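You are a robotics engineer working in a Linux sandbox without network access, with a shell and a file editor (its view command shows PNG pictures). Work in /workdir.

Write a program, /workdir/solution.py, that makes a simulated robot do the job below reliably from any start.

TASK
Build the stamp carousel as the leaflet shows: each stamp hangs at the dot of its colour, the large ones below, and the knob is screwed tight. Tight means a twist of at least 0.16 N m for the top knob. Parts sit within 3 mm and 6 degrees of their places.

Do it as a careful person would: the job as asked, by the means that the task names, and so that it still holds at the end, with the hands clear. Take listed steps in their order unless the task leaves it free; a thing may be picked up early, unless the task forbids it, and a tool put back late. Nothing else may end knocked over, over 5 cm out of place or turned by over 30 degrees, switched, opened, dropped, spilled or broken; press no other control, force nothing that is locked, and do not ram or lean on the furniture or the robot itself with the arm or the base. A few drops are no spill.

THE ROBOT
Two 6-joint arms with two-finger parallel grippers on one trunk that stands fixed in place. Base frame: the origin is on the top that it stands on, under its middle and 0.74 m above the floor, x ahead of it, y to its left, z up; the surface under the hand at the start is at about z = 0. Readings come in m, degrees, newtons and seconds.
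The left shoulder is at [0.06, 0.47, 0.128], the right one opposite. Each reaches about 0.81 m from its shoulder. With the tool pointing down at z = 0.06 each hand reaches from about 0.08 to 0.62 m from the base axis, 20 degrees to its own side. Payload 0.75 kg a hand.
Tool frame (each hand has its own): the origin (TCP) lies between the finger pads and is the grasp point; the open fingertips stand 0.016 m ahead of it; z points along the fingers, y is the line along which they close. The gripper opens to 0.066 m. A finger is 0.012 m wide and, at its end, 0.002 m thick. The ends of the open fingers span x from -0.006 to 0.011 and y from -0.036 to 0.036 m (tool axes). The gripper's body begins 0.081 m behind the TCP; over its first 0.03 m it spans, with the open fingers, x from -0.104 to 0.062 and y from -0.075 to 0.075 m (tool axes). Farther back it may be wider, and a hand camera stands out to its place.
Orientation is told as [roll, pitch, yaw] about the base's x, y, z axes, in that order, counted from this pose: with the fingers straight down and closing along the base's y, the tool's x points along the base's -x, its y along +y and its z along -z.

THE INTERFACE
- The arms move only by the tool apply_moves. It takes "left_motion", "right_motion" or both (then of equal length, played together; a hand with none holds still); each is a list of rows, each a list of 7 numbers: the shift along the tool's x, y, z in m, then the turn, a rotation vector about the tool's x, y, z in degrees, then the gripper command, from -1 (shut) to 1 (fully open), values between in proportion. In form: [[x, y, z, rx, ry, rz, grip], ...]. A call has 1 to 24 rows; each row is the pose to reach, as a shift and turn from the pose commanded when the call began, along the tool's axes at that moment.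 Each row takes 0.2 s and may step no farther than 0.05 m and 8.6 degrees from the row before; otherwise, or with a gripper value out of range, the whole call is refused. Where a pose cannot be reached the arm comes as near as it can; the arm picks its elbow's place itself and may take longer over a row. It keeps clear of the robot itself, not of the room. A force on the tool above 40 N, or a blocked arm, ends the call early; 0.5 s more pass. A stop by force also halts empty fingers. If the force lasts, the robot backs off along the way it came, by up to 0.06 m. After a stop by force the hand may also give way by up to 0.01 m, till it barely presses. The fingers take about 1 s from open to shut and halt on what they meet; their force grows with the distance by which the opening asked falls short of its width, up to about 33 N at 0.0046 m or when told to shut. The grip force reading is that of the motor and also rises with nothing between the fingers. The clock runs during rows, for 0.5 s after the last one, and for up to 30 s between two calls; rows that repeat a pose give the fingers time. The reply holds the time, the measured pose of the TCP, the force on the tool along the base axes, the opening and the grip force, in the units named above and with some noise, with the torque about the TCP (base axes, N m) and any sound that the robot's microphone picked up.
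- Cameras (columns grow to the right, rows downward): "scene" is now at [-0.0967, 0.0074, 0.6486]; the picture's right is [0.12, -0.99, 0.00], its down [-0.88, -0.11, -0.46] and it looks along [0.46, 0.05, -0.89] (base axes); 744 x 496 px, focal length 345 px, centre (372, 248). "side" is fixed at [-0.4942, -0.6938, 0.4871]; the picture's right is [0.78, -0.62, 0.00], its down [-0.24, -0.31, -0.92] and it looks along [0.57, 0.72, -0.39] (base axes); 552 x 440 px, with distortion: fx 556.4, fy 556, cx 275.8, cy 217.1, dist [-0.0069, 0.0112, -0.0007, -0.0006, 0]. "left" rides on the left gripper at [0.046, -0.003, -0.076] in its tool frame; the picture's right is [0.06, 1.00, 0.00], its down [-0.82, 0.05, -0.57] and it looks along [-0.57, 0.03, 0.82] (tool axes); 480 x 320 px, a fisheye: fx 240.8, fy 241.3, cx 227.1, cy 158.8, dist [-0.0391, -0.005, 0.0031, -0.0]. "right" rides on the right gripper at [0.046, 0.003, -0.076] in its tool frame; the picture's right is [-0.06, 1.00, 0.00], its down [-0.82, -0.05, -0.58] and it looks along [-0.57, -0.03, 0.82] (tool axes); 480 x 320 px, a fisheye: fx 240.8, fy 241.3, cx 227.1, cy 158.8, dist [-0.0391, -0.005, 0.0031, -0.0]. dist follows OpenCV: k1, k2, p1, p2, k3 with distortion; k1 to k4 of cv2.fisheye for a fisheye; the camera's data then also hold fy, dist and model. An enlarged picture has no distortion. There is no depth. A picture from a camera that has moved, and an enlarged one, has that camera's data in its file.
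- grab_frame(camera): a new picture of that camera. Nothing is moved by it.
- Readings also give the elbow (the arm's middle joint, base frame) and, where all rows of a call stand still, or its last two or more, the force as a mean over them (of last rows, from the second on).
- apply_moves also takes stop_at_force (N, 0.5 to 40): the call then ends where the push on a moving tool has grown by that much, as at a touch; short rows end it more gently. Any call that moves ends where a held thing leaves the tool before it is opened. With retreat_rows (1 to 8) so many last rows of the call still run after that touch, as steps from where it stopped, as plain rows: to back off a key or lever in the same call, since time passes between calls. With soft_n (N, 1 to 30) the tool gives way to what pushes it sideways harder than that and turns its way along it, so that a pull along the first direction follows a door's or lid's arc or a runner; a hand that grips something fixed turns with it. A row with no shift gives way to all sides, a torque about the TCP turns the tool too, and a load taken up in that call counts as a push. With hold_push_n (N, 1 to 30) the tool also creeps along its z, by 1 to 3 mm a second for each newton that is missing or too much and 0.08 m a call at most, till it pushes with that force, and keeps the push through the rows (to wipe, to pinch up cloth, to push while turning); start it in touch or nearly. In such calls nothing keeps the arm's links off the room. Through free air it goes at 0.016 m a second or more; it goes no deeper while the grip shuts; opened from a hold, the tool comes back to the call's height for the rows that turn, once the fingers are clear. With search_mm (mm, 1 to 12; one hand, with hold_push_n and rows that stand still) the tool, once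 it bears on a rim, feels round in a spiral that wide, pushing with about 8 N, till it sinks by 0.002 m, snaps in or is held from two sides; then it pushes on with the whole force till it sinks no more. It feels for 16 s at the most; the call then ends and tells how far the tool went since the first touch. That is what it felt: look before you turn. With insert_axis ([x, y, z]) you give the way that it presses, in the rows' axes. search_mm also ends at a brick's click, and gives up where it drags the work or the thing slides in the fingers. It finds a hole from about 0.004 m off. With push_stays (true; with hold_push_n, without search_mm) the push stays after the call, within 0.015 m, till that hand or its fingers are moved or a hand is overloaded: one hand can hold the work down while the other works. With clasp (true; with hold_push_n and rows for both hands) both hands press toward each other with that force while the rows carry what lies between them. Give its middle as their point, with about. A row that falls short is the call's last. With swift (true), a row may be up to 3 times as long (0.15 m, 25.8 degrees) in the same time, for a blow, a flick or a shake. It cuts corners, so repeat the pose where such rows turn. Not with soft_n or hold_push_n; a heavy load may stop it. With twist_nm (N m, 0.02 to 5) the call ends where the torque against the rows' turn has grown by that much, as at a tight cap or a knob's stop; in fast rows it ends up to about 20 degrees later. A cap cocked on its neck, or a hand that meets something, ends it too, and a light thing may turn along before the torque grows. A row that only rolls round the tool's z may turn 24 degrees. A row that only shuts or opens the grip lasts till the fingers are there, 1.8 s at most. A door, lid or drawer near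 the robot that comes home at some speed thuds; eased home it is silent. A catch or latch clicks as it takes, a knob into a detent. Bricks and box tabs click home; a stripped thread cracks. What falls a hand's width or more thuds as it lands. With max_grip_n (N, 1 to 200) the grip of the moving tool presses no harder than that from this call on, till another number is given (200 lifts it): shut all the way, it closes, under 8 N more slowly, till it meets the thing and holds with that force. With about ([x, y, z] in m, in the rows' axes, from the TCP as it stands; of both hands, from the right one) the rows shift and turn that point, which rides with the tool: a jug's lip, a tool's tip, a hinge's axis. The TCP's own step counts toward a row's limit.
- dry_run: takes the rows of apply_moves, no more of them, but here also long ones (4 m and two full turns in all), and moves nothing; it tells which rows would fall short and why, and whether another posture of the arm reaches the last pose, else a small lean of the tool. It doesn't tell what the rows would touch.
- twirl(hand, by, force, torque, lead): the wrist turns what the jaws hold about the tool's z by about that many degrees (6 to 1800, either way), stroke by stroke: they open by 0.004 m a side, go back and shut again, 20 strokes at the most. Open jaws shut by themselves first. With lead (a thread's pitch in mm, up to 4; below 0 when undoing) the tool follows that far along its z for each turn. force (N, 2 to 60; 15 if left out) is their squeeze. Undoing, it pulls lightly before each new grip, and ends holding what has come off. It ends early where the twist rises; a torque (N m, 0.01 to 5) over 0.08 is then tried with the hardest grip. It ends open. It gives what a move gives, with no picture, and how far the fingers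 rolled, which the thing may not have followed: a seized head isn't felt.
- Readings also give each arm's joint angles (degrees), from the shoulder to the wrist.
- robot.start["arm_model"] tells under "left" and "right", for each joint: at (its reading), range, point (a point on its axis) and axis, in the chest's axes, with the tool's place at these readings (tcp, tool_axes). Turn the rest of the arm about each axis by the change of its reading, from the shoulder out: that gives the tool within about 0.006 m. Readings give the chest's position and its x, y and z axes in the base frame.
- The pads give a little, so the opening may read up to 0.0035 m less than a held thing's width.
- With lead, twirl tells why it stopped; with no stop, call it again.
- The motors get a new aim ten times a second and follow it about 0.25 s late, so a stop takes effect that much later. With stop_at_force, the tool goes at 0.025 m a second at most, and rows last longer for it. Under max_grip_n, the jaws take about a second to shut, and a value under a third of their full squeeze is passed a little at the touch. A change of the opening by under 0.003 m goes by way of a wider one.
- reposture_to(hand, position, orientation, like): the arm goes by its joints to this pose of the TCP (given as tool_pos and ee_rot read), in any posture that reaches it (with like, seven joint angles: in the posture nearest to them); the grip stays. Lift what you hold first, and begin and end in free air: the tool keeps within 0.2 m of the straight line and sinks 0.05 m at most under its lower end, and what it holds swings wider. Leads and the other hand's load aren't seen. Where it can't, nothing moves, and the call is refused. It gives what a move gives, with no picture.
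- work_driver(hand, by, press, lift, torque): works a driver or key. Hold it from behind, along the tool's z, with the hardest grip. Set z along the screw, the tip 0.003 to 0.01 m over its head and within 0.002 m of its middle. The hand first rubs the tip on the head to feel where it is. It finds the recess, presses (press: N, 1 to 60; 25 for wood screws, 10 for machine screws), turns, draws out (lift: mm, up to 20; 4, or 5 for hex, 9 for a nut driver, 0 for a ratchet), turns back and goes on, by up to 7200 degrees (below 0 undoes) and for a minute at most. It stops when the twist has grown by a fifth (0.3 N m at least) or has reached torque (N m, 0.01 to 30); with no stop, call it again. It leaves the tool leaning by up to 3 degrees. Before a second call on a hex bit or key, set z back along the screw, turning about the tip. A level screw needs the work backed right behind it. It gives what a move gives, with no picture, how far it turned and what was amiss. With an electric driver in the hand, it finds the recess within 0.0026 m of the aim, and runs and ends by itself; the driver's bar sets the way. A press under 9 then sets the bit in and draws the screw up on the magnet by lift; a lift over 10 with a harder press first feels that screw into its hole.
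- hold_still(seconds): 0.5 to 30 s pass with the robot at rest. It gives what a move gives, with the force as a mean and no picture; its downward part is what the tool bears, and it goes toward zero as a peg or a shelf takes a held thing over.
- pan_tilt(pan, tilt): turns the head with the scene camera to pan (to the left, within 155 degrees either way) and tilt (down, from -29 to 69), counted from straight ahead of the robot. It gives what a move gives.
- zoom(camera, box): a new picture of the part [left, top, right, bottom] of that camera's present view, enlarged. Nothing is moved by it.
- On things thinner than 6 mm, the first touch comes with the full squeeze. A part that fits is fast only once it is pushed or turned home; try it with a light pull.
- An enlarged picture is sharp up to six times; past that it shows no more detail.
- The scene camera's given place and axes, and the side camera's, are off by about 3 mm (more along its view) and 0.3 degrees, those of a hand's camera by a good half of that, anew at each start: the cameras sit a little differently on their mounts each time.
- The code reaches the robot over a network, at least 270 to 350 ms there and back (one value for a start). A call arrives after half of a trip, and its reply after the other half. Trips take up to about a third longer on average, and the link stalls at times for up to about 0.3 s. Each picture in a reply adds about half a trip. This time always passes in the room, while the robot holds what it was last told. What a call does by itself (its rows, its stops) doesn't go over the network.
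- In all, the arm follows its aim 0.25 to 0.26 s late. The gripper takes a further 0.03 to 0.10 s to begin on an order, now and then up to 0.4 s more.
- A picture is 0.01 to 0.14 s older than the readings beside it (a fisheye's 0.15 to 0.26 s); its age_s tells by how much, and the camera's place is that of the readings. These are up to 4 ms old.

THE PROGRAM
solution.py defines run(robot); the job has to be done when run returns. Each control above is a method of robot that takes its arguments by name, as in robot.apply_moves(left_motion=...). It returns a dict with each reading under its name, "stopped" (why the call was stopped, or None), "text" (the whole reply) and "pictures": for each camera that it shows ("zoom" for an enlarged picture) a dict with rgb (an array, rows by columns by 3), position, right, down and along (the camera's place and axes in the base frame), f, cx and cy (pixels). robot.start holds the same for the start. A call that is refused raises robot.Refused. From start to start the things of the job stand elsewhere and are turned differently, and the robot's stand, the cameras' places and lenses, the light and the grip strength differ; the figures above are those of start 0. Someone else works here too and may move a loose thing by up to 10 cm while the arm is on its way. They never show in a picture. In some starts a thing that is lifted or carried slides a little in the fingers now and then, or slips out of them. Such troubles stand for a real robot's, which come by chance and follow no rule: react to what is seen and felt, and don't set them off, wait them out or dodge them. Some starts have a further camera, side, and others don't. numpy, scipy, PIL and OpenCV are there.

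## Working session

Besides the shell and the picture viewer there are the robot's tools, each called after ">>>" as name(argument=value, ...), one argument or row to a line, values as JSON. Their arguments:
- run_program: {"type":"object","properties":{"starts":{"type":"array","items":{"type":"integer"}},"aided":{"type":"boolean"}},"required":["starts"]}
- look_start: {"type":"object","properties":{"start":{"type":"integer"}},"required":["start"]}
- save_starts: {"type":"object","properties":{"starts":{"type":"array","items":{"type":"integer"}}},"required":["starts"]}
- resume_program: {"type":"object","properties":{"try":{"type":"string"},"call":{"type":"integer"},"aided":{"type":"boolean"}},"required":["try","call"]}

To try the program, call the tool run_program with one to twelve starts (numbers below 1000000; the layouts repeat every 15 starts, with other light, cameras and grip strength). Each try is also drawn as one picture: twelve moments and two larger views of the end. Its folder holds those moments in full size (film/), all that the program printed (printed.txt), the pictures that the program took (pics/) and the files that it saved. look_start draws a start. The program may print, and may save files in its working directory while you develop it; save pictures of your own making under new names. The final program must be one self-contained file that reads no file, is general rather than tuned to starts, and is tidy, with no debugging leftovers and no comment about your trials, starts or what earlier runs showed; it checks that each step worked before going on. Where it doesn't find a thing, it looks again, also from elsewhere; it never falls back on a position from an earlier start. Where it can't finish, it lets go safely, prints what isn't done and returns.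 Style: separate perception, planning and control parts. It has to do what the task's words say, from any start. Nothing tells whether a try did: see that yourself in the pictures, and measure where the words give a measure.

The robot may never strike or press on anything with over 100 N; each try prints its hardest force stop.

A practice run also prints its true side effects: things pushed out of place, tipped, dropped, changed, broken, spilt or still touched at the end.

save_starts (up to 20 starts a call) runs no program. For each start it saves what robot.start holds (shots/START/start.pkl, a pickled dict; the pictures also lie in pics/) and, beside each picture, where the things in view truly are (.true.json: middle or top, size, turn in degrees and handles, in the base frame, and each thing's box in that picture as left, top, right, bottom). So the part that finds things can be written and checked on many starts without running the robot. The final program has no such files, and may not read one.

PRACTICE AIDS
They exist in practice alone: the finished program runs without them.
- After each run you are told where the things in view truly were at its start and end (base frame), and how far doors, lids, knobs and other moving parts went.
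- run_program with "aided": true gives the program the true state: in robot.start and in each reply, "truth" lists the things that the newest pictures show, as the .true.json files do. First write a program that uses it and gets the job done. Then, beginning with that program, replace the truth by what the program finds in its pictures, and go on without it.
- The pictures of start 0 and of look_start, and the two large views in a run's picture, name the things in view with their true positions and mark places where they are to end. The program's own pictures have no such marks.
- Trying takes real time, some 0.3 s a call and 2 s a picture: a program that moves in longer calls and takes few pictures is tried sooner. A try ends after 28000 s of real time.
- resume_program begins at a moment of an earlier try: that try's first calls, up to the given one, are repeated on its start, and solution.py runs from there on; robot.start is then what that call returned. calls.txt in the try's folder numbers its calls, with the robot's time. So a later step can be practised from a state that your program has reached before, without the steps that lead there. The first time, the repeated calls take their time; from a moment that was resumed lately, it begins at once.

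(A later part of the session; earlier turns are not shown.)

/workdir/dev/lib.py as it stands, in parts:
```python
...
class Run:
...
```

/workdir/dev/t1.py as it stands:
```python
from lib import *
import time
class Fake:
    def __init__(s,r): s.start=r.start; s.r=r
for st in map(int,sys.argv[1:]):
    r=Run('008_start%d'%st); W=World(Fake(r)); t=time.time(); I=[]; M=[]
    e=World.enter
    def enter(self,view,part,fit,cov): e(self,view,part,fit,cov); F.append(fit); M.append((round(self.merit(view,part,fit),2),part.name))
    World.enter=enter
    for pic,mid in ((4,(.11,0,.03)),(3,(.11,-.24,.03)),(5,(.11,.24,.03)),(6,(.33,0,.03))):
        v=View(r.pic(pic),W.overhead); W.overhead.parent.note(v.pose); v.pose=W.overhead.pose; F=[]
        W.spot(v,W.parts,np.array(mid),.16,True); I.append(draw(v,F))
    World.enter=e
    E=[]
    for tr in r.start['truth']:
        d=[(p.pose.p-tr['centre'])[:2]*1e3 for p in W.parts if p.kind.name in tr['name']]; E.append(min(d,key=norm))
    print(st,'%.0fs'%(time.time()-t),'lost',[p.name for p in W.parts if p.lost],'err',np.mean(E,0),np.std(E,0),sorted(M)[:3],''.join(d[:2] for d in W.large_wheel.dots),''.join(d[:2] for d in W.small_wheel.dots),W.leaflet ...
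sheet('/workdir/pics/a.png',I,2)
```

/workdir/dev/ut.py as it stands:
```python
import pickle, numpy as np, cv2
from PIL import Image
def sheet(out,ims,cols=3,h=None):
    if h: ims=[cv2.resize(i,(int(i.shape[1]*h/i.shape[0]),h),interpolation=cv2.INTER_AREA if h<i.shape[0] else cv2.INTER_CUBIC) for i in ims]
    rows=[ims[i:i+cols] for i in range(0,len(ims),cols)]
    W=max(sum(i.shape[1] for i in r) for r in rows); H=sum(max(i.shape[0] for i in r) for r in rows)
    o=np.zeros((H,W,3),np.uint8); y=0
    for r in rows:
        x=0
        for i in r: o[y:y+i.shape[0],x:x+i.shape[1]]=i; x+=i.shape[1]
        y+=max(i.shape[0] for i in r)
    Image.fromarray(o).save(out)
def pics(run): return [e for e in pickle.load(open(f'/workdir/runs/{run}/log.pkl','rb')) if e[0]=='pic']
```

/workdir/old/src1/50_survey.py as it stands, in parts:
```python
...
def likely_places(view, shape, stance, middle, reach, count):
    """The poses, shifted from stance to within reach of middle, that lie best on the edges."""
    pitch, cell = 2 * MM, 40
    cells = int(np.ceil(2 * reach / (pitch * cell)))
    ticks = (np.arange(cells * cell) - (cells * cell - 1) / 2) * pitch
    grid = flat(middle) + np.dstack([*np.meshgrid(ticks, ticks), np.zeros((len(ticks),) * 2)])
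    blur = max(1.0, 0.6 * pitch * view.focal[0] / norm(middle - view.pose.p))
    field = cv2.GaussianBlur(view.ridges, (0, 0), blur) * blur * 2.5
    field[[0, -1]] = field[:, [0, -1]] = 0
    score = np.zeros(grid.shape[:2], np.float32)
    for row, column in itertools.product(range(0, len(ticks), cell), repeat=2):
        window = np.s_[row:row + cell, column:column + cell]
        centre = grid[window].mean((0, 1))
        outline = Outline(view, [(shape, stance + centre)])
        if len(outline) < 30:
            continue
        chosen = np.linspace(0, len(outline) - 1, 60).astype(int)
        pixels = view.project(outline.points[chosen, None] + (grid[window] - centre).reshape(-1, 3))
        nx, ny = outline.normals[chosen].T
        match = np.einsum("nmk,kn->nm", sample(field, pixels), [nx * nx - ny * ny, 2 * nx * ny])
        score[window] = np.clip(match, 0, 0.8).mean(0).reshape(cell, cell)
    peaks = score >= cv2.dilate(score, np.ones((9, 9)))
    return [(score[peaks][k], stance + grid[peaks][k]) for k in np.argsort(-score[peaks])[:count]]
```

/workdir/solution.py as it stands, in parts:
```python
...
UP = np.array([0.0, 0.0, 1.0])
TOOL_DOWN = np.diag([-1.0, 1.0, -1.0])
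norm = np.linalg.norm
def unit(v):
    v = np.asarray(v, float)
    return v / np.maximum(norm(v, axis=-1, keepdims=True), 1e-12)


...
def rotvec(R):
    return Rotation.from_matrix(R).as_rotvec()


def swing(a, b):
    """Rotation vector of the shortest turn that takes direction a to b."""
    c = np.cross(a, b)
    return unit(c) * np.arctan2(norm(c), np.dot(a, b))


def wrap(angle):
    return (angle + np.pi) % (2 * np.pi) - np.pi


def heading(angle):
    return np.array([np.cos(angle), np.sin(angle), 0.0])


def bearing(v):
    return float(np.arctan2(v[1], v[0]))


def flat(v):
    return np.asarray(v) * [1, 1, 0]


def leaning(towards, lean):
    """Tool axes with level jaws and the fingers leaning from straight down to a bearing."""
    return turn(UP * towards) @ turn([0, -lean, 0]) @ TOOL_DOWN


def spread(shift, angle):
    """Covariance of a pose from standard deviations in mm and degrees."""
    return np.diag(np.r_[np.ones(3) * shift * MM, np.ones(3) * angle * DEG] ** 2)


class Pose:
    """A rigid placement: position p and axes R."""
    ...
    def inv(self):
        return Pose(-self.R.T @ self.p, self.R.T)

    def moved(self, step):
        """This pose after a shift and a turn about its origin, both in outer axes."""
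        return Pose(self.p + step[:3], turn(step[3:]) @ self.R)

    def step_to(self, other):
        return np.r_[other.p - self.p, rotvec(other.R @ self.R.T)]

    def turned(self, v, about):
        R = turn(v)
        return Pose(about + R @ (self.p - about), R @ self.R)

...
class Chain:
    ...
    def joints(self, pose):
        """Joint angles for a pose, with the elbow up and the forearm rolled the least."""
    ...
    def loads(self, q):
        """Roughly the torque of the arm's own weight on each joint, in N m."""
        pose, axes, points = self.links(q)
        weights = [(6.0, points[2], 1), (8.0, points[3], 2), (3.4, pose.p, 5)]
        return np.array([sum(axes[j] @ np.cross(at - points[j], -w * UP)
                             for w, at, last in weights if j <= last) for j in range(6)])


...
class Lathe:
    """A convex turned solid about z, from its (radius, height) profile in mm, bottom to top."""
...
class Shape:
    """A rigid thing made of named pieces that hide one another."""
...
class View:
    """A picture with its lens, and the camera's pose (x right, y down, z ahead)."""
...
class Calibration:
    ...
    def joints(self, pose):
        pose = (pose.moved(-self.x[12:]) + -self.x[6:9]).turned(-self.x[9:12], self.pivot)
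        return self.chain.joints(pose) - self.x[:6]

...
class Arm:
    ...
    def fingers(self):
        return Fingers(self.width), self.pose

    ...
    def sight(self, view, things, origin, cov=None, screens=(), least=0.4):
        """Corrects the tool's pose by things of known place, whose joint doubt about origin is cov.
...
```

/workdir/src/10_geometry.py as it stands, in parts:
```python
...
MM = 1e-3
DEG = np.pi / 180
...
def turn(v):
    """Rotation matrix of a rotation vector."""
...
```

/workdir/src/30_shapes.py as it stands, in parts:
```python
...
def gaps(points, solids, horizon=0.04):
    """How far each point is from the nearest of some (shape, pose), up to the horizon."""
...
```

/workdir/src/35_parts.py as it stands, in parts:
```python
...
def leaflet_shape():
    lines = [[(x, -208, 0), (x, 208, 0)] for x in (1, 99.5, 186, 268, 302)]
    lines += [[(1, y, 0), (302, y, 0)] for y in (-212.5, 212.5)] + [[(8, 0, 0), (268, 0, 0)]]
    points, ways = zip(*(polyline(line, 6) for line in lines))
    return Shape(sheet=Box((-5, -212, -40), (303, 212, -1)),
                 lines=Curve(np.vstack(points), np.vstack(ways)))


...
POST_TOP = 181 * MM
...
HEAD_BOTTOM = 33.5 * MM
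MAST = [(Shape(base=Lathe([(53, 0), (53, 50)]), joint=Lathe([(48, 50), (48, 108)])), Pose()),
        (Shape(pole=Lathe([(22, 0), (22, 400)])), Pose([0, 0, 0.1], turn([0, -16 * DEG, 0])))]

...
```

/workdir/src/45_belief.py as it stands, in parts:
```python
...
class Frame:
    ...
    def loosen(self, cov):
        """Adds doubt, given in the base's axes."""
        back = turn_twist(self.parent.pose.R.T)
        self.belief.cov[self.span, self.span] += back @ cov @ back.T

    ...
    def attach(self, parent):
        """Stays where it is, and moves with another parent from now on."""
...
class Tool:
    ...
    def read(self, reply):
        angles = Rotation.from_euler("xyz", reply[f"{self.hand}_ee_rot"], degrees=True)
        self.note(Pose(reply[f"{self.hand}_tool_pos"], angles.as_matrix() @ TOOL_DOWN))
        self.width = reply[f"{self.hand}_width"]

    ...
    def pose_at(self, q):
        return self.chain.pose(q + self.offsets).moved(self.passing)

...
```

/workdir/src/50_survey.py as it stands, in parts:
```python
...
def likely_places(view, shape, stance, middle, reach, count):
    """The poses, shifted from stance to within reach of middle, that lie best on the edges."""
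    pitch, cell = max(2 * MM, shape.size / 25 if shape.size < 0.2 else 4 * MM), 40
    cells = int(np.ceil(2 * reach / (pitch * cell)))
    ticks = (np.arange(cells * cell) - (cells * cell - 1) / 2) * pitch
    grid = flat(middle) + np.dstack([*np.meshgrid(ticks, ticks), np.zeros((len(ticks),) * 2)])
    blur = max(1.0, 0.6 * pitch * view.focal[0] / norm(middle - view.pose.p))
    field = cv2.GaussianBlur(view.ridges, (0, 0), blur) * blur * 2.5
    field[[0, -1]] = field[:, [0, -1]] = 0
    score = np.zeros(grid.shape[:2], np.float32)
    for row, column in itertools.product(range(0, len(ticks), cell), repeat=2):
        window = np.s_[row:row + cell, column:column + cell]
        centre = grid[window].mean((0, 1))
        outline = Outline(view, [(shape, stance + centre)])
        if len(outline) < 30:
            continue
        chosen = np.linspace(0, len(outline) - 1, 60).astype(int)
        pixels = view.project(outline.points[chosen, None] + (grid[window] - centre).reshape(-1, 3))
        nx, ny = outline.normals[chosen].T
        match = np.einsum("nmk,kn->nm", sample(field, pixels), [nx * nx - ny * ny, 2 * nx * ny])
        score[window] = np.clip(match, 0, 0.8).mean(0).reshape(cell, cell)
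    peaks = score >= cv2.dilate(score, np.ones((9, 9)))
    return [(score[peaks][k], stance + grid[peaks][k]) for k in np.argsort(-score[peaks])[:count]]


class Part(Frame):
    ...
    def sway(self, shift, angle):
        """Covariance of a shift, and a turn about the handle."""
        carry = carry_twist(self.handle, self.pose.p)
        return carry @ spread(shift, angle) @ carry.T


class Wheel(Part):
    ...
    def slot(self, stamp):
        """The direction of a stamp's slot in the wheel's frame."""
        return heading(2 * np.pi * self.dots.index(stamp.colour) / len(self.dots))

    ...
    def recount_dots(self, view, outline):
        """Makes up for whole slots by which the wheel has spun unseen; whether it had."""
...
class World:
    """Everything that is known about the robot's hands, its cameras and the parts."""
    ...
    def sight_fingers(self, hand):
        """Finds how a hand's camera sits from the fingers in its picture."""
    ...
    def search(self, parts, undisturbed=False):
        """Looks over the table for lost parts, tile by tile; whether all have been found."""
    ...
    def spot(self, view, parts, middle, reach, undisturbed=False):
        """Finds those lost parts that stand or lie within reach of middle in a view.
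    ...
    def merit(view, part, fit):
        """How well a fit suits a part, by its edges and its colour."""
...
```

View /workdir/pics/a.png

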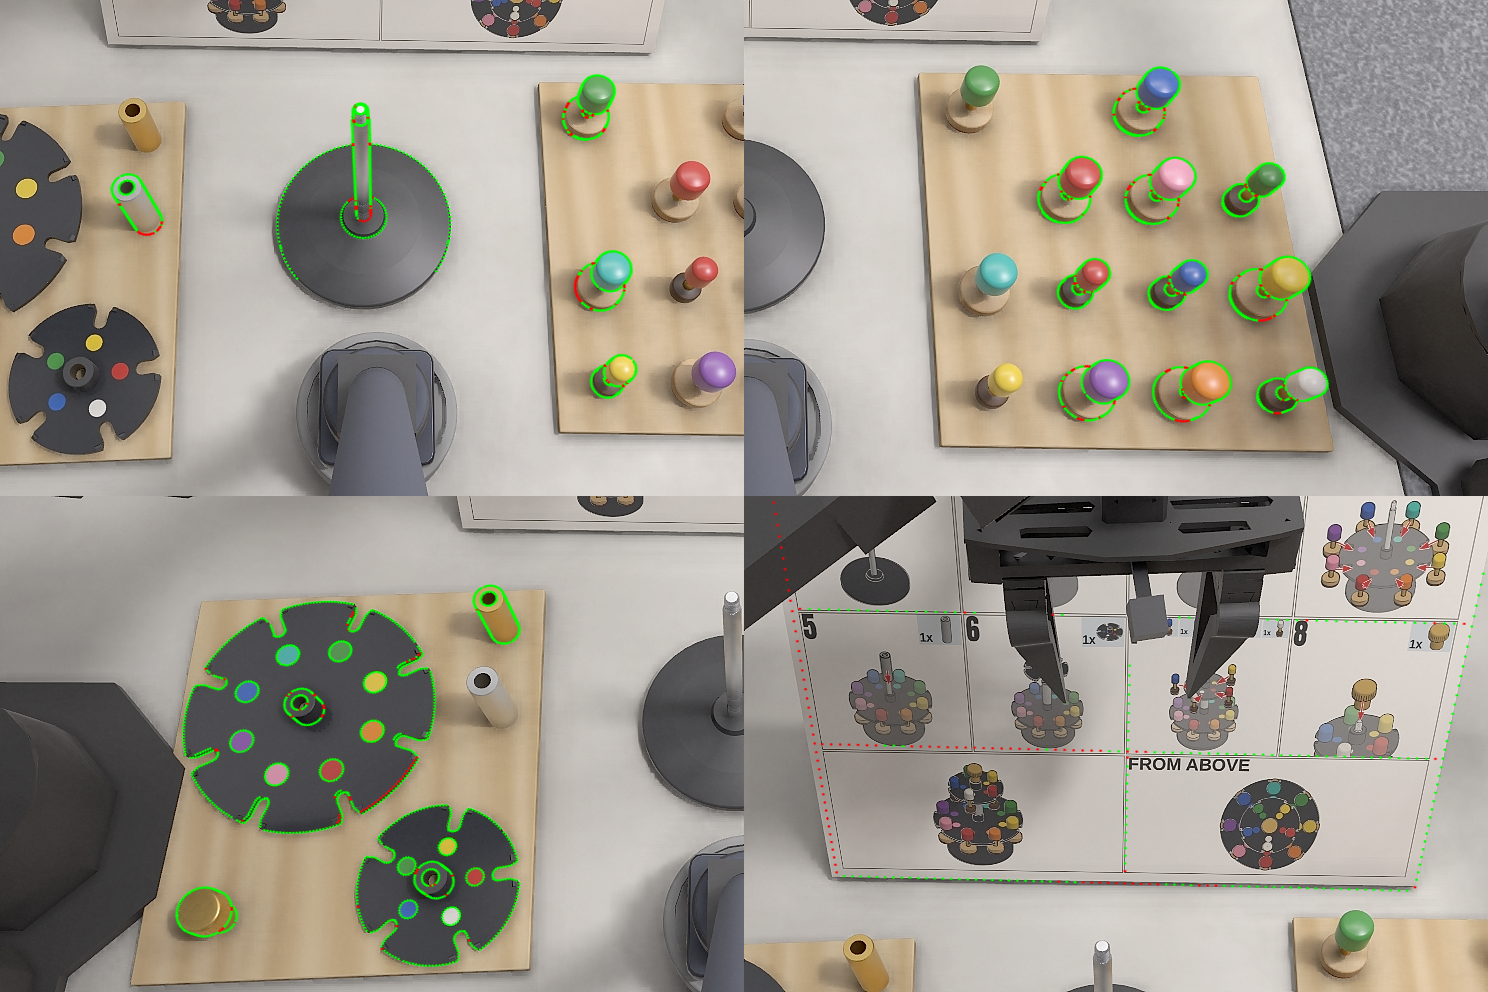

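```bash
cd /workdir && ls src runs | head -50 && python3 - <<'EOF'
s=open('src/35_parts.py').read()
s=s.replace("turn([0, -11 * DEG, 0])","turn([0, -16 * DEG, 0])").replace("for y in (-210, 210)","for y in (-212.5, 212.5)").replace("(1, 100, 186, 268, 302)","(1, 99.5, 186, 268, 302)")
open('src/35_parts.py','w').write(s)
s=open('src/50_survey.py').read()
s=s.replace("    pitch, cell = 2 * MM, 40\n","    pitch, cell = max(2 * MM, shape.size / 25 if shape.size < 0.2 else 4 * MM), 40\n")
open('src/50_survey.py','w').write(s)
EOF
python3 -m cProfile -s tottime dev/t1.py 9 | head -22 | cut -c1-220
```

```text
runs:
002_start0
003_start0
004_start0
004_start1
004_start2
005_start0
006_start0
006_start1
006_start2
006_start3
006_start4
006_start6
007_start1
008_start0
008_start10
008_start12
008_start13
008_start14
008_start2
008_start3
008_start4
008_start5
008_start7
008_start8
008_start9
009_start3
010_start0
010_start3

src:
10_geometry.py
20_chain.py
30_shapes.py
35_parts.py
40_views.py
45_belief.py
50_survey.py
70_arm.py
9 21s lost [] err [ 1.69 -2.61] [0.42 0.61] [(0.73, 'leaflet'), (np.float64(0.79), 'orange large stamp'), (np.float64(0.85), 'yellow large stamp')] teblpupireoryegr yegrblwhre [ 0.31 -0.    0.  ]
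         3325256 function calls (3304996 primitive calls) in 23.089 seconds

   Ordered by: internal time

   ncalls  tottime  percall  cumtime  percall filename:lineno(function)
     7638    6.148    0.001    6.150    0.001 40_views.py:20(project)
     2223    3.020    0.001    3.020    0.001 {remap}
      153    2.618    0.017   17.963    0.117 50_survey.py:6(likely_places)
     2619    0.952    0.000    0.952    0.000 {built-in method numpy._core._multiarray_umath.c_einsum}
       28    0.898    0.032    0.898    0.032 {method 'encode' of 'ImagingEncoder' objects}
      213    0.827    0.004    0.827    0.004 {GaussianBlur}
    53659    0.560    0.000    0.560    0.000 {method 'reduce' of 'numpy.ufunc' objects}
    23376    0.438    0.000    0.601    0.000 _index_tricks_impl.py:344(__getitem__)
     2078    0.363    0.000    0.418    0.000 30_shapes.py:141(hides)
     3034    0.363    0.000    0.570    0.000 30_shapes.py:68(hides)
     1841    0.345    0.000    3.634    0.002 30_shapes.py:186(edges)
    90/87    0.296    0.003    0.311    0.004 {built-in method _imp.create_dynamic}
     2561    0.236    0.000    1.571    0.001 30_shapes.py:47(edges)
   124140    0.222    0.000    0.222    0.000 {built-in method numpy.asarray}
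     8329    0.214    0.000    0.214    0.000 _methods.py:98(_clip)
     1669    0.186    0.000    4.051    0.002 40_views.py:100(__init__)
```

```bash
cd /workdir && cat > src/60_planning.py <<'EOF'
# =============================================================================
# Planning: grasps, routes and the order of the stamps
# =============================================================================

PAD = np.array([2.4, 0, 10.5]) * MM
HOVER = UP * 0.03
UNFIT = 10.0


def opening_for(part):
    return (part.kind.grip_width + 15) * MM


def carrying(grasp, place, towards):
    """The tool's pose that has a part, held at grasp, at a place, with the hand facing towards."""
    stood = grasp.inv()
    spin = towards - bearing(np.cross(stood.R[:, 1], UP))
    return Pose(place.p, turn(swing(UP, place.axis)) @ turn(UP * spin)) @ stood


def joint_steps(chain, a, b, pitch, angle):
    """Even steps from joint angles a to b, that one included."""
    count = int(max(norm(chain.pose(a).p - chain.pose(b).p) / pitch, abs(b - a).max() / angle)) + 1
    return [a + (b - a) * (k + 1) / count for k in range(count)]


class Planner:
    """Weighs poses and ways of one hand among the things as they now stand.

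    A cost near 0 is comfortable; from UNFIT on, something would be hit or is out of reach.
    """

    ROOM_BEHIND = {"left": 0.165, "right": 0.27}
    BASE = Shape(plinth=Lathe([(104, 0), (104, 85)]), shoulder=Lathe([(35, 85), (35, 160)]))

    def __init__(self, world, hand, width=None, load=None, grasp=None, ignoring=(), margin=0.012):
        self.tool, self.margin = world.tools[hand], margin
        self.chain, self.room = self.tool.chain, self.ROOM_BEHIND[hand]
        self.solids = world.solids([self.tool, load, *ignoring])
        self.hand = hand_shape(width or self.tool.width).skin
        self.skin = self.hand
        if load is not None:
            self.grasp = grasp or load.local
            self.skin = np.vstack([self.hand, self.grasp(load.shape.skin)])

    def facing(self, point):
        return bearing(point - self.chain.shoulder)

    def strain(self, q):
        """The cost of nearing joint limits, a straight wrist or elbow, or what is behind the arm."""
        slack = np.r_[np.minimum(q - self.chain.limits[:, 0], self.chain.limits[:, 1] - q),
                      q[4] - 10 * DEG, q[2] - self.chain.crook - 14 * DEG] / (5 * DEG)
        behind = self.chain.upper * np.sin(-q[1]) * abs(np.sin(q[0]))
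        return (np.maximum(1 - np.r_[slack, (self.room - behind) / 0.02 + 0.5], 0) ** 2).sum()

    def costs(self, path):
        """The cost of each of some joint angles."""
        points = np.vstack([self.tool.pose_at(q)(self.skin) for q in path])
        gap = np.minimum(gaps(points, self.solids), 3 * points[:, 2] + 0.6 * self.margin)
        gap = gap.reshape(len(path), -1).min(1)
        read = np.vstack([self.chain.pose(q)(self.hand) for q in path]) - flat(self.chain.shoulder)
        own = self.BASE.gap(read).reshape(len(path), -1).min(1)
        return UNFIT * (np.maximum(1 - gap / self.margin, 0) ** 2
                        + np.maximum(0.7 - own / 0.014, 0) ** 2 + [self.strain(q) for q in path])

    def cost(self, *poses):
        """The cost of taking some poses, with a small liking for an unrolled wrist."""
        path = [self.tool.joints(pose) for pose in poses]
        return self.costs(path).max() + 0.5 * path[0][3] ** 2 + 0.3 * path[0][5] ** 2

    def best_facing(self, *places):
        """The cost and the bearing with which the hand best has its load at some places."""
        bearings = self.facing(places[0].p) + np.arange(-120, 121, 15) * DEG
        return min((self.cost(*(carrying(self.grasp, place, towards) for place in places)), towards)
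                   for towards in bearings)

    def route(self, goal):
        """Joint angles at the corners of the cheapest way to a pose, over what stands between."""
        def lifted(pose):
            out = unit(flat(pose.p - self.chain.shoulder))
            shifts = [UP * rise + out * away for rise in (0.025, 0.05, 0.08, 0.12, 0.18)
                      for away in (0, 0.04, -0.05)]
            return [self.tool.joints(pose + shift) for shift in [0 * UP, *shifts]]

        def length(a, b):
            return norm(self.chain.pose(a).p - self.chain.pose(b).p)

        def leg(a, b):
            costs = self.costs(joint_steps(self.chain, a, b, 0.011, 6 * DEG))
            return length(a, b) + 0.1 * costs.sum()

        ups, downs = lifted(self.tool.pose), lifted(goal)
        start, end = ups[0], downs[0]
        ups = [(leg(start, q), q) for q in ups]
        downs = [(leg(end, q), q) for q in downs]
        best, least = None, np.inf
        for (first, a), (last, b) in sorted(itertools.product(ups, downs),
                                            key=lambda pair: pair[0][0] + pair[1][0]):
            if first + last + length(a, b) < least:
                cost = first + last + leg(a, b)
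                if cost < least:
                    best, least = [a, b, end], cost
        return best


def grasps(part, facing):
    """(dislike, tool's pose) for ways to take a part between level jaws."""
    axis = part.pose.axis
    if part.pose.tilt < 40 * DEG:
        lean_to = turn(swing(UP, axis))
        turns = [(0.15 * rank, lean_to @ leaning(facing + yaw * DEG, lean * DEG))
                 for rank, lean in enumerate(part.kind.leans) for yaw in range(-135, 136, 15)]
    else:
        turns = [(0.01 * (45 - lean), leaning(bearing(-side * axis), side * lean * DEG))
                 for side in (1, -1) for lean in (42, 34, 26)]
    return [(dislike, Pose(part.handle - R @ PAD, R)) for dislike, R in turns]


def plan_grasps(world, hand, part):
    """The fit grasps of a part for a hand as (cost, tool's pose), the best first."""
    planner = Planner(world, hand, opening_for(part), ignoring=[part], margin=0.008)
    found = [(dislike + planner.cost(pose, pose + HOVER), pose)
             for dislike, pose in grasps(part, planner.facing(part.handle))]
    return sorted((grasp for grasp in found if grasp[0] < UNFIT), key=lambda grasp: grasp[0])


class Hanging:
    """Plans how a hand brings stamps to a wheel, turning it from one slot to the next."""

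    ARC = 55 * DEG
    RAISED = 9 * MM

    def __init__(self, world, hand, wheel):
        self.world, self.wheel = world, wheel
        self.station = bearing(world.tools[hand].chain.shoulder - wheel.pose.p)
        base = wheel.stamps[0].shape.pieces["base"].r.max()
        self.outside = wheel.plate.radius + base + 8 * MM

    def angle(self, stamp):
        """How far a stamp's slot is turned from the side that faces the arm."""
        return wrap(bearing(self.wheel.pose.R @ self.wheel.slot(stamp)) - self.station)

    def place(self, angle, radius, raised=RAISED):
        """A stamp's pose at an angle and radius, raised above the height at which it hangs."""
        level = Pose(self.wheel.pose.p, turn(swing(UP, self.wheel.pose.axis)))
        return level @ Pose(radius * heading(self.station + angle)
                            + UP * (self.wheel.plate.thick - HEAD_BOTTOM + raised))

    def entry_costs(self, stamp):
        """The cost of bringing a stamp up to its slot, as a function of that slot's angle."""
        solids = self.world.solids([stamp, self.wheel, *self.world.tools.values(),
                                    *(other for other in self.wheel.stamps if other.fitted)])
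        angles = np.linspace(-self.ARC, self.ARC, 23)
        least = [gaps(np.vstack([self.place(angle, radius)(stamp.shape.skin)
                                 for radius in (self.outside, self.wheel.plate.radius)]),
                      solids).min() for angle in angles]
        costs = UNFIT * np.maximum(1 - (np.array(least) - 0.003) / 0.009, 0) ** 2 + angles ** 2
        return lambda angle: np.interp(wrap(angle), angles, costs, *[UNFIT + abs(wrap(angle))] * 2)

    def next_stamp(self, stamps):
        """The cost of the stamp whose slot stands best, and that stamp."""
        return min(((self.entry_costs(stamp)(self.angle(stamp)), stamp) for stamp in stamps),
                   key=lambda choice: choice[0])

    def release_angle(self, stamp, later):
        """The angle to which to turn a stamp's slot so that one of the later ones stands well."""
        now = self.angle(stamp)
        slots = [(self.entry_costs(other), self.angle(other) - now) for other in later]
        return min(np.linspace(-self.ARC, self.ARC, 45), key=lambda angle: angle ** 2 + min(
            (cost(apart + angle) for cost, apart in slots), default=9 * (angle - now) ** 2))


EOF
cat > src/70_arm.py <<'EOF'
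# =============================================================================
# Control: one arm with its gripper and camera
# =============================================================================

OPEN_WIDTH = 0.066


class Setback(Exception):
    """A step did not work as planned."""


class Arm:
    """Moves a hand to true poses, making up for sag and friction in the joints."""

    SAG = np.array([0, -0.165, -0.19, -0.5, -0.6, 0]) * DEG
    FRICTION = np.array([0.26, 0.14, 0.04, 0.05, 0.1, 0.12]) * DEG
    FRICTION_PER_LOAD = np.array([0, 0.078, 0.12, 0, 0, 0]) * DEG

    def __init__(self, robot, world, hand):
        self.robot, self.world, self.hand = robot, world, hand
        self.tool, self.camera = world.tools[hand], world.cameras[hand]
        self.chain = self.tool.chain
        self.command = self.tool.reading
        self.in_step = False
        self.opening = OPEN_WIDTH
        self.trim = np.zeros(6)

    @property
    def pose(self):
        return self.tool.pose

    @property
    def load(self):
        return next((part for part in self.world.parts if part.parent is self.tool), None)

    def take(self, reply):
        """Notes a reply's readings; after a stop, the commanded pose is only roughly known."""
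        self.tool.read(reply)
        if reply["stopped"]:
            self.lose_step()
        return reply

    def lose_step(self):
        self.command, self.in_step = self.chain.pose(self.upheld(self.tool.q)), False

    def upheld(self, q, drive=0):
        """The angles to command so that joints that move in the sense of drive come to rest at q."""
        load = self.chain.loads(q)
        return q + self.SAG * load + drive * (self.FRICTION + self.FRICTION_PER_LOAD * abs(load))

    def resync(self):
        """Makes the commanded pose known again; only in free air."""
        if not self.in_step:
            pose = self.chain.pose(self.upheld(self.tool.q))
            angles = Rotation.from_matrix(pose.R @ TOOL_DOWN).as_euler("xyz", degrees=True)
            self.tool.read(self.robot.reposture_to(hand=self.hand, position=pose.p.tolist(),
                                                   orientation=angles.tolist()))
            self.command, self.in_step = pose, True

    def send(self, commands, **options):
        """Plays poses as the motors read them, one row each."""
        for first in range(0, len(commands), 24):
            batch = commands[first:first + 24]
            steps = [self.command.inv() @ pose for pose in batch]
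            grip = float(np.clip(2 * self.opening / OPEN_WIDTH - 1, -1, 1))
            rows = [[*s.p.tolist(), *(rotvec(s.R) / DEG).tolist(), grip] for s in steps]
            reply = self.robot.apply_moves(**{f"{self.hand}_motion": rows}, **options)
            self.command = batch[-1]
            if self.take(reply)["stopped"]:
                raise Setback(f"the {self.hand} hand was stopped: {reply['stopped']}")

    def follow(self, path, **options):
        """Goes through motor angles, one row each."""
        commands, last, drive = [self.command], self.tool.q, np.zeros(6)
        for q in path:
            drive = np.clip(drive + (q - last) / (0.04 * DEG), -1, 1)
            aim = self.chain.pose(self.upheld(q, drive) + self.trim)
            commands += commands[-1].towards(aim, 0.045, 8.4 * DEG)
            last = q
        self.send(commands[1:], **options)

    def travel(self, goal, margin=0.015):
        """Goes to a pose by a way that keeps the hand and its load clear."""
        load = self.load
        width = self.tool.width if load else max(self.tool.width, self.opening)
        corners = Planner(self.world, self.hand, width, load, margin=margin).route(goal)
        self.follow([q for a, b in itertools.pairwise([self.tool.q, *corners])
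                     if abs(b - a).max() > 1e-6
                     for q in joint_steps(self.chain, a, b, 0.025, 7 * DEG)])

    def glide(self, *poses, pace=0.008, **options):
        """Goes along straight lines through poses, at most pace metres a row."""
        self.follow([self.tool.joints(pose) for a, b in itertools.pairwise([self.pose, *poses])
                     for pose in a.towards(b, pace, 5 * DEG)], **options)

    def settle(self, pose, point, sideways, upright, tries=3):
        """Nudges a point of the tool to within so many mm of its place; how far off it stays."""
        goal = pose(point)
        for _ in range(tries):
            now = self.pose
            miss, askew = goal - now(point), now.step_to(pose)[3:]
            if (norm(miss[:2]) < sideways * MM and abs(miss[2]) < upright * MM
                    and norm(askew) < 1.2 * DEG):
                break
            askew *= max(0, 1 - 0.25 * DEG / max(norm(askew), 1e-9))
            q = self.tool.joints(now.turned(askew, now(point)) + miss)
            self.follow([q])
            self.trim = np.clip(0.8 * self.trim + 0.2 * (q - self.tool.q), -0.3 * DEG, 0.3 * DEG)
        return norm(goal - self.pose(point))

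    def grip(self, opening, force=None):
        self.opening = opening
        self.send([self.command], **({"max_grip_n": force} if force else {}))

    def feels(self, part):
        """Whether the fingers stand about as far apart as a part is wide."""
        return abs(self.tool.width / MM + 1 - part.kind.grip_width) < 4


EOF
cat > src/80_job.py <<'EOF'
# =============================================================================
# Control: the steps of the leaflet
# =============================================================================


class Job:
    def __init__(self, robot):
        self.robot, self.world = robot, World(robot)
        self.arms = [Arm(robot, self.world, hand) for hand in ("left", "right")]

    def nearest_arm(self, part):
        return min(self.arms, key=lambda arm: norm(part.pose.p - arm.chain.shoulder))

    # -- getting ready

    def survey(self):
        world = self.world
        self.robot.pan_tilt(pan=0, tilt=68)
        world.overhead.view()
        world.search([part for part in world.parts if part is not world.leaflet], undisturbed=True)
        world.spot(world.overhead.view(np.array([0.34, 0, 0.1]), 0.2), [world.leaflet],
                   np.array([0.3, 0, 0]), 0.16, True)

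    def orient(self, arm):
        """Lets a hand find its own true place from the parts before it."""
        world = self.world
        world.sight_fingers(arm.hand)
        parts = [part for part in world.parts if not part.lost and part.kind.leans
                 and self.nearest_arm(part) is arm]
        towards = bearing(np.mean([part.pose.p for part in parts], axis=0) - arm.chain.shoulder)
        arm.travel(Pose(flat(arm.chain.shoulder) + 0.235 * heading(towards) + UP * 0.135,
                        leaning(towards, -8 * DEG)), margin=0.035)
        arm.resync()
        view = arm.camera.view()
        if not world.sight(view, *parts, least=0.45):
            raise Setback(f"the {arm.hand} hand does not see the parts")
        self.park(arm)

    def park(self, arm):
        """Takes a hand out of the other one's way and out of the head's view of the parts."""
        towards = -np.sign(arm.chain.shoulder[1]) * 25 * DEG
        goal = Pose(flat(arm.chain.shoulder) + 0.25 * heading(towards) + UP * 0.18,
                    leaning(towards, 0))
        if norm(goal.p - arm.pose.p) > 0.02:
            arm.travel(goal, margin=0.025)
        arm.resync()

    # -- taking parts

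    def take(self, arm, part):
        world = self.world
        pose = plan_grasps(world, arm.hand, part)[0][1]
        arm.opening = opening_for(part)
        arm.travel(pose + HOVER)
        if not world.sight(arm.camera.view(part.skin, 0.012), part,
                           slack=spread([4, 4, 0.1], [0.1, 0.1, 3 * isinstance(part, Wheel)])):
            raise Setback(f"the {part.name} is not where it was")
        self.close_on(arm, part, Pose(part.handle - pose.R @ PAD, pose.R))

    def close_on(self, arm, part, pose):
        arm.glide(pose + UP * 0.5 * MM)
        arm.settle(pose, PAD, 1.3, 1.3)
        arm.grip(0, 25)
        if not arm.feels(part):
            raise Setback(f"the fingers missed the {part.name}")
        part.attach(arm.tool)
        part.local = part.local + [0, -arm.pose.inv()(part.handle)[1], 0]
        part.loosen(part.sway(0.7, 1))

    def check_load(self, arm, view):
        """Looks how the held part sits in the fingers."""
        part = arm.load
        part.loosen(part.sway(0.3, 0.5))
        if not arm.feels(part) or not self.world.sight(view, part, slack=part.sway(3, 6), least=0.5):
            raise Setback(f"the {part.name} does not show in the fingers")

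    # -- sleeves and wheels

    def over_post(self, arm, part):
        """Brings a held part in line above the post; a function from its height to the tool's pose."""
        world, foot = self.world, self.world.foot
        tip = foot.pose(UP * POST_TOP)
        foot.loosen(spread([1, 1, 0], 0))
        world.sight(world.overhead.view(foot.skin, 0.005), foot, slack=spread([5, 5, 0], 0))
        towards = Planner(world, arm.hand, load=part, ignoring=[foot]).best_facing(
            Pose(tip + UP * 0.01))[1]

        def at(height):
            return carrying(part.local, Pose(foot.pose(UP * height)), towards)

        arm.travel(at(POST_TOP + 0.022))
        arm.glide(at(POST_TOP + 0.007))
        for _ in range(2):
            view = arm.camera.view([tip + UP * 0.045, tip - UP * 0.02], 0.025)
            self.check_load(arm, view)
            world.sight(view, foot)
            world.sight(world.overhead.view(part.skin, 0.01), part)
            if arm.settle(at(POST_TOP + 0.006), part.local.p, 1.0, 2, 2) < 9:
                continue
        return at

    def thread(self, part):
        world, foot = self.world, self.world.foot
        arm = self.nearest_arm(part)
        self.park(self.arms[arm is self.arms[0]])
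        self.take(arm, part)
        at = self.over_post(arm, part)
        arm.glide(at(POST_TOP - 0.007), pace=0.003)
        if part.pose.p[2] > POST_TOP - 0.003:
            raise Setback(f"the {part.name} missed the post")
        arm.grip(0, 6)
        lowest = (part.kind.seat + 3) * MM
        stalls = 0
        while part.pose.p[2] > lowest + 5 * MM:
            height = part.pose.p[2]
            arm.glide(at(max(lowest, height - (0.014 if height > 0.16 else 0.03))), pace=0.005)
            stalls = stalls + 1 if part.pose.p[2] > height - 2 * MM else 0
            if stalls > 2:
                raise Setback(f"the {part.name} sticks on the post")
        arm.grip(opening_for(part))
        seat = Pose(UP * part.kind.seat * MM, turn(UP * (part.pose.yaw - foot.pose.yaw)))
        part.place(foot, seat, spread(0.2, [0.4, 0.4, 4 * isinstance(part, Wheel)]))
        back = -unit(flat(arm.pose.axis))
        arm.glide(arm.pose + 0.02 * back + UP * 0.01, arm.pose + 0.05 * back + UP * 0.035, pace=0.012)
        self.park(arm)
        if not world.sight(world.overhead.view(part.skin, 0.01), part, least=0.4):
            raise Setback(f"the {part.name} is not down on its seat")

    # -- stamps

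    def check_wheel(self, view, wheel):
        wheel.loosen(spread(0.05, [0.3, 0.3, 1]))
        self.world.foot.loosen(spread([0.3, 0.3, 0], 0))
        fit = self.world.sight(view, wheel, slack=spread(0.1, [0.5, 0.5, 5]), least=0.45)
        if not fit:
            raise Setback(f"the {wheel.name} does not show")
        if wheel.recount_dots(view, fit.outline):
            raise Setback(f"the {wheel.name} has spun")

    def hang_next(self, wheel):
        world = self.world
        waiting = [stamp for stamp in wheel.stamps if not stamp.fitted]
        arm = self.nearest_arm(waiting[0])
        self.park(self.arms[arm is self.arms[0]])
        plan = Hanging(world, arm.hand, wheel)
        stamp = plan.next_stamp(waiting)[1]
        waiting.remove(stamp)
        self.take(arm, stamp)
        seat, entry, release = wheel.plate.seat, plan.angle(stamp), plan.release_angle(stamp, waiting)
        towards = Planner(world, arm.hand, load=stamp, ignoring=[wheel, *wheel.stamps]).best_facing(
            plan.place(release, seat, 0), plan.place((entry + release) / 2, seat),
            plan.place(entry, seat), plan.place(entry, plan.outside))[1]

        def at(*where):
            return carrying(stamp.local, plan.place(*where), towards)

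        def look():
            view = arm.camera.view([wheel.pose.p, *stamp.skin], 0.025)
            self.check_load(arm, view)
            self.check_wheel(view, wheel)

        arm.travel(at(entry, plan.outside))
        look()
        entry = plan.angle(stamp)
        arm.glide(at(entry, wheel.plate.radius + 7 * MM))
        arm.settle(at(entry, wheel.plate.radius + 7 * MM), stamp.local(UP * 0.024), 1.5, 2)
        arm.glide(*(at(angle, seat + 2.5 * MM) for angle in np.linspace(entry, release, 9)),
                  at(release, seat + 0.8 * MM, 6 * MM), pace=0.006)
        wheel.local = wheel.local.moved(np.r_[0, 0, 0, UP * (release - entry)])
        look()
        release = plan.angle(stamp)
        arm.settle(at(release, seat + 0.5 * MM, 5 * MM), stamp.local(UP * HEAD_BOTTOM), 0.9, 2)
        arm.glide(at(release, seat + 0.5 * MM, 0), pace=0.003)
        arm.grip(opening_for(stamp))
        stamp.attach(wheel)
        stamp.loosen(stamp.sway(1, 1.5))
        arm.glide(arm.pose + UP * 0.028, pace=0.012)
        view = arm.camera.view([wheel.pose.p, *stamp.skin], 0.025)
        self.check_wheel(view, wheel)
        world.sight(view, stamp)
        view = world.overhead.view(wheel.skin, 0.005)
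        self.check_wheel(view, wheel)
        world.sight(view, stamp)

    def run(self):
        world = self.world
        if world.foot.lost:
            self.survey()
            for arm in self.arms:
                self.orient(arm)
        for sleeve, wheel in ((world.short_sleeve, world.large_wheel),
                              (world.long_sleeve, world.small_wheel)):
            for part in (sleeve, wheel):
                if not part.fitted:
                    self.thread(part)
            while not all(stamp.fitted for stamp in wheel.stamps):
                self.hang_next(wheel)


def run(robot):
    Job(robot).run()
EOF
cat > dev/hook.py <<'EOF'


# ---- development hooks
import pickle as _pk, os as _os, time as _time, traceback as _tb, io as _io, base64 as _b64, zlib as _zl
np.set_printoptions(suppress=True,linewidth=200,precision=2)
_S={'n':0,'call':0,'clock':0}
def _rec(*x):
    with open('rec.pkl','ab') as f: _pk.dump(_plain(x),f)
_NAMES={id(v.shape):k for k,v in list(globals().items()) if isinstance(v,Kind)}
_NAMES.update({id(s):'MAST%d'%k for k,(s,p) in enumerate(MAST)})
_hs=hand_shape
def hand_shape(w):
    s=_hs(w); s._w=w; return s
def _plain(x):
    if isinstance(x,Pose): return {'_':'Pose','p':x.p,'R':x.R}
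    if isinstance(x,Shape): return {'_':'Shape','w':x._w} if hasattr(x,'_w') else {'_':'Shape','n':_NAMES.get(id(x))}
    if isinstance(x,Fingers): return {'_':'Fingers','w':x.sides[0][2,1]*2e-3}
    if isinstance(x,(list,tuple)): return type(x)(_plain(y) for y in x)
    if isinstance(x,dict): return {k:_plain(v) for k,v in x.items()}
    return x
def log(*a):
    with open('log.txt','a') as f: print('[%d %.0fs]'%(_S['call'],_S['clock']),*a,file=f)
def P(p): return '%s tilt %.1f yaw %.1f'%(np.round(p.p*1e3,1),p.tilt/DEG,p.yaw/DEG)
def TR(part):
    T=[t for t in (_S['robot'].truth or []) if part.kind.name in t['name']]
    if not T: return ''
    t=min(T,key=lambda t:norm(t['centre']-part.middle)); d=(part.middle-t['centre'])*1e3
    return 'err %s true tilt %s'%(np.round(d,1),t['tilt']) if norm(d)<25 else 'no truth'
_vi=View.__init__
def _vinit(self,picture,camera=None):
    _vi(self,picture,camera); self._id=picture.get('_id')
View.__init__=_vinit
_fit=fit_pose
def fit_pose(view,things,guess,cov,screens=(),*a,**k):
    t=_time.process_time(); f=_fit(view,things,guess,cov,screens,*a,**k); _S['n']+=1
    _rec('fit',_S['n'],getattr(view,'_id',None),view.pose,list(things),guess,cov,list(screens),f.pose,f.share,a,k)
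    s=f.step
    if k.get('tries')!=1: log('      fit',_S['n'],view.camera.name,_NAMES.get(id(things[0][0]),'?'),len(things),'share %.2f n %d'%(f.share,f.support),np.round(s[:3]*1e3,1),np.round(s[3:]/DEG,1),'chi %.0f'%(s@np.linalg.solve(cov,s)),'%.1fs'%(_time.process_time()-t))
    f._n=_S['n']; return f
class _Robot:
    def __init__(s,r):
        s._r=r; s.start=r.start; s.Refused=r.Refused; s.truth=r.start.get('truth'); _S['robot']=s
        for k,p in r.start.get('pictures',{}).items(): p['_id']='s'+k
        _rec('start',dict(r.start))
    def __getattr__(s,name):
        def f(**kw):
            try: r=getattr(s._r,name)(**kw)
            except s.Refused as e: log('REFUSED',name,e); raise
            _S['call']+=1; _S['clock']=r.get('clock',_S['clock']); s.last=r
            if r.get('truth'): s.truth=r['truth']
            for p in r.get('pictures',{}).values():
                p['_id']=_S['call']; q=dict(p); q['rgb']=cv2.imencode('.jpg',np.asarray(p['rgb']),[1,96,cv2.IMWRITE_JPEG_SAMPLING_FACTOR,cv2.IMWRITE_JPEG_SAMPLING_FACTOR_444])[1].tobytes(); _rec('pic',_S['call'],kw,q)
            _rec('call',_S['call'],name,kw,{k:v for k,v in r.items() if k!='pictures'})
            odd=[l for l in r['text'].split('\n') if not l.startswith(('clock','left_','right_','chest','head pan','stops so far','hardest','every row')) and 'joints allow' not in l and 'of its own' not in l and l.strip()]
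            if odd and name not in('grab_frame','zoom'): log('  >>',name,' | '.join(odd)[:600])
            return r
        return f
_send=Arm.send
def _send2(self,commands,**o):
    q0=self.tool.q
    try: _send(self,commands,**o)
    finally:
        F=_S['robot'].last.get(self.hand+'_wrist_force')
        _rec('move',_S['call'],self.hand,q0,self.chain.joints(commands[-1]),self.tool.q,self.in_step and not o,self.chain.loads(self.tool.q),self.pose,F,self.tool.width)
Arm.send=_send2
def _wrap(cls,name,after=None,before=None):
    if not hasattr(cls,name): return
    g=getattr(cls,name)
    def f(self,*a,**k):
        if before: before(self,*a,**k)
        c=_S['call']; t=_time.process_time(); r=g(self,*a,**k); _S['dc']=_S['call']-c; _S['dt']=_time.process_time()-t
        if after: after(r,self,*a,**k)
        return r
    setattr(cls,name,f)
def _st(A): return 'F %s w %.1f'%(_S['robot'].last.get(A.hand+'_wrist_force'),A.tool.width*1e3)+(' load %s %s'%(P(A.load.pose),TR(A.load)) if A.load else '')
_wrap(Arm,'settle',lambda r,A,pose,point,*a,**k: _S['dc'] and log('    settle',_S['dc'],np.round((A.pose(point)-pose(point))*1e3,1),'trim',A.trim/DEG))
_wrap(Arm,'glide',lambda r,A,*p,**k: log('    glide miss',np.round((A.pose.p-p[-1].p)*1e3,1),_st(A)))
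_wrap(Arm,'travel',lambda r,A,p,**k: log('    travel',A.hand,np.round(p.p*1e3),'miss',np.round((A.pose.p-p.p)*1e3,1),'q',np.round(A.tool.q/DEG),_st(A)))
_wrap(Arm,'grip',lambda r,A,*a,**k: log('    grip',a,_S['robot'].last.get(A.hand+'_grasp_force'),_st(A)))
def _route(r,p,goal):
    Q=[p.tool.q,*r]; log('    route',[np.round(p.tool.pose_at(q).p*1e3).tolist() for q in r[:2]],'worst',[round(float(p.costs(joint_steps(p.chain,a,b,.011,6*DEG)).max()),1) for a,b in zip(Q,Q[1:])],'%.1fs'%_S['dt'])
_wrap(Planner,'route',_route)
_wrap(World,'enter',lambda r,W,v,part,fit,cov: log('  found',part.name,'fit',fit._n,'%.2f'%W.merit(v,part,fit),P(part.pose),TR(part)))
def _sighted(r,W,v,*parts,**k):
    p=parts[0]
    if len(parts)>1: log('    offsets',v.camera.name,getattr(v.camera.parent,'offsets',np.zeros(1))/DEG)
    elif not r: log('    UNSEEN',p.name,v.camera.name)
    elif isinstance(p.parent,Wheel):
        d=p.local(UP*HEAD_BOTTOM)-UP*HEAD_BOTTOM-p.parent.seat(p); s=p.parent.slot(p); log('    hung',p.name,v.camera.name,'rad/tan/z',np.round(np.array([d@s,d@np.cross(UP,s),d[2]])*1e3,1),'tilt %.1f'%(p.local.tilt/DEG),TR(p))
    elif p.held: log('    held',p.name,v.camera.name,np.round((p.local(UP*p.kind.grip_height*MM)-PAD)*1e3,1),np.round(p.local.axis[:2]/DEG,1),TR(p))
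    else: log('    seen',p.name,v.camera.name,P(p.pose),TR(p))
_wrap(World,'sight',_sighted)
class _Pk(_pk.Pickler):
    def persistent_id(s,x):
        if isinstance(x,_Robot): return 'robot'
        if isinstance(x,type) and globals().get(x.__name__) is x and x.__module__==Pose.__module__: return x.__name__
        if isinstance(x,Kind): return _NAMES[id(x.shape)]
        if isinstance(x,Shape): return _NAMES[id(x)]+'.shape'
        if isinstance(x,Plate): return ('LARGE' if x.slots==8 else 'SMALL')+'_WHEEL.shape.pieces["plate"]'
        if isinstance(x,np.ndarray) and x.ndim==3: return 'None'
class _Un(_pk.Unpickler):
    def persistent_load(s,x): return _S['robot'] if x=='robot' else eval(x)
def _snap(name):
    def f(job,*a,**k):
        b=_io.BytesIO(); _Pk(b).dump(job); _rec('state',_S['call'],_zl.compress(b.getvalue())); log('==',name,*[getattr(x,'name',getattr(x,'hand',x)) for x in a])
    return f
for _n in ('orient','thread','hang_next','take','screw','recover','set_down','tighten','finish','reseat'): _wrap(Job,_n,before=_snap(_n))
def run(robot):
    R=_Robot(robot)
    try:
        if '_STATE' in globals(): _S['call']=_CALL; job=_Un(_io.BytesIO(_zl.decompress(_b64.b64decode(_STATE)))).load()
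        else: job=Job(R)
        globals().get('experiment',Job.run)(job); _snap('end')(job)
    except Exception: log(_tb.format_exc()); print(_tb.format_exc()[-300:])
    log('cpu',_time.process_time())
EOF
cat > dev/resume.py <<'EOF'
from lib import *
import base64
r=Run(sys.argv[1]); c=int(sys.argv[2]); s=[e for e in r.other if e[0]=='state' and e[1]==c][0]
open('/workdir/solution.py','a').write('\n_CALL=%d\n_STATE=%r\n'%(c,base64.b64encode(s[2])))
EOF
./mk && python3 dev/t1.py 0 2 3 4 7 8 10 12 13 | cut -c1-250 | sed 's/np.float64//g'
```

```text
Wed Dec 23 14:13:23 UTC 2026
0 19s lost ['leaflet'] err [0.51 0.51] [0.81 0.9 ] [((0.84), 'orange large stamp'), ((0.85), 'teal large stamp'), ((0.87), 'long sleeve')] teblpupireoryegr grblwhreye [0. 0. 0.]
2 18s lost [] err [ 6.62 -3.23] [0.74 1.84] [(0.62, 'leaflet'), ((0.77), 'teal large stamp'), (0.81, 'foot')] teblpupireoryegr grblwhreye [ 0.29 -0.03 -0.  ]
3 12s lost [] err [-1.24 -8.26] [1.13 1.95] [((0.74), 'green large stamp'), ((0.75), 'teal large stamp'), (0.81, 'foot')] teblpupireoryegr grblwhreye [ 0.32 -0.08 -0.  ]
4 19s lost [] err [ 4.58 -5.48] [0.65 1.48] [(0.7, 'leaflet'), ((0.73), 'teal large stamp'), ((0.81), 'purple large stamp')] teblpupireoryegr grblwhreye [ 0.31 -0.1  -0.  ]
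7 17s lost [] err [ 2.73 -3.31] [1.22 0.86] [((0.76), 'teal large stamp'), (0.79, 'leaflet'), ((0.81), 'purple large stamp')] teblpupireoryegr grblwhreye [0.31 0.01 0.  ]
8 16s lost [] err [3.82 2.88] [0.64 1.03] [(0.79, 'leaflet'), ((0.85), 'pink large stamp'), ((0.85), 'teal large stamp')] teblpupireoryegr grblwhreye [ 0.43 -0.02  0.  ]
10 13s lost [] err [ 2.53 -1.81] [1.22 0.6 ] [(0.66, 'leaflet'), ((0.84), 'orange large stamp'), ((0.85), 'purple large stamp')] teblpupireoryegr grblwhreye [ 0.31 -0.04  0.  ]
12 19s lost [] err [ 2.26 -1.08] [1.06 1.42] [(0.73, 'leaflet'), ((0.79), 'pink large stamp'), ((0.82), 'orange large stamp')] teblpupireoryegr grblwhreye [ 0.31  0.08 -0.  ]
13 19s lost [] err [ 2.06 -3.46] [0.7  1.12] [(0.69, 'leaflet'), ((0.8), 'pink large stamp'), ((0.81), 'teal large stamp')] teblpupireoryegr grblwhreye [ 0.31 -0.02  0.  ]
```

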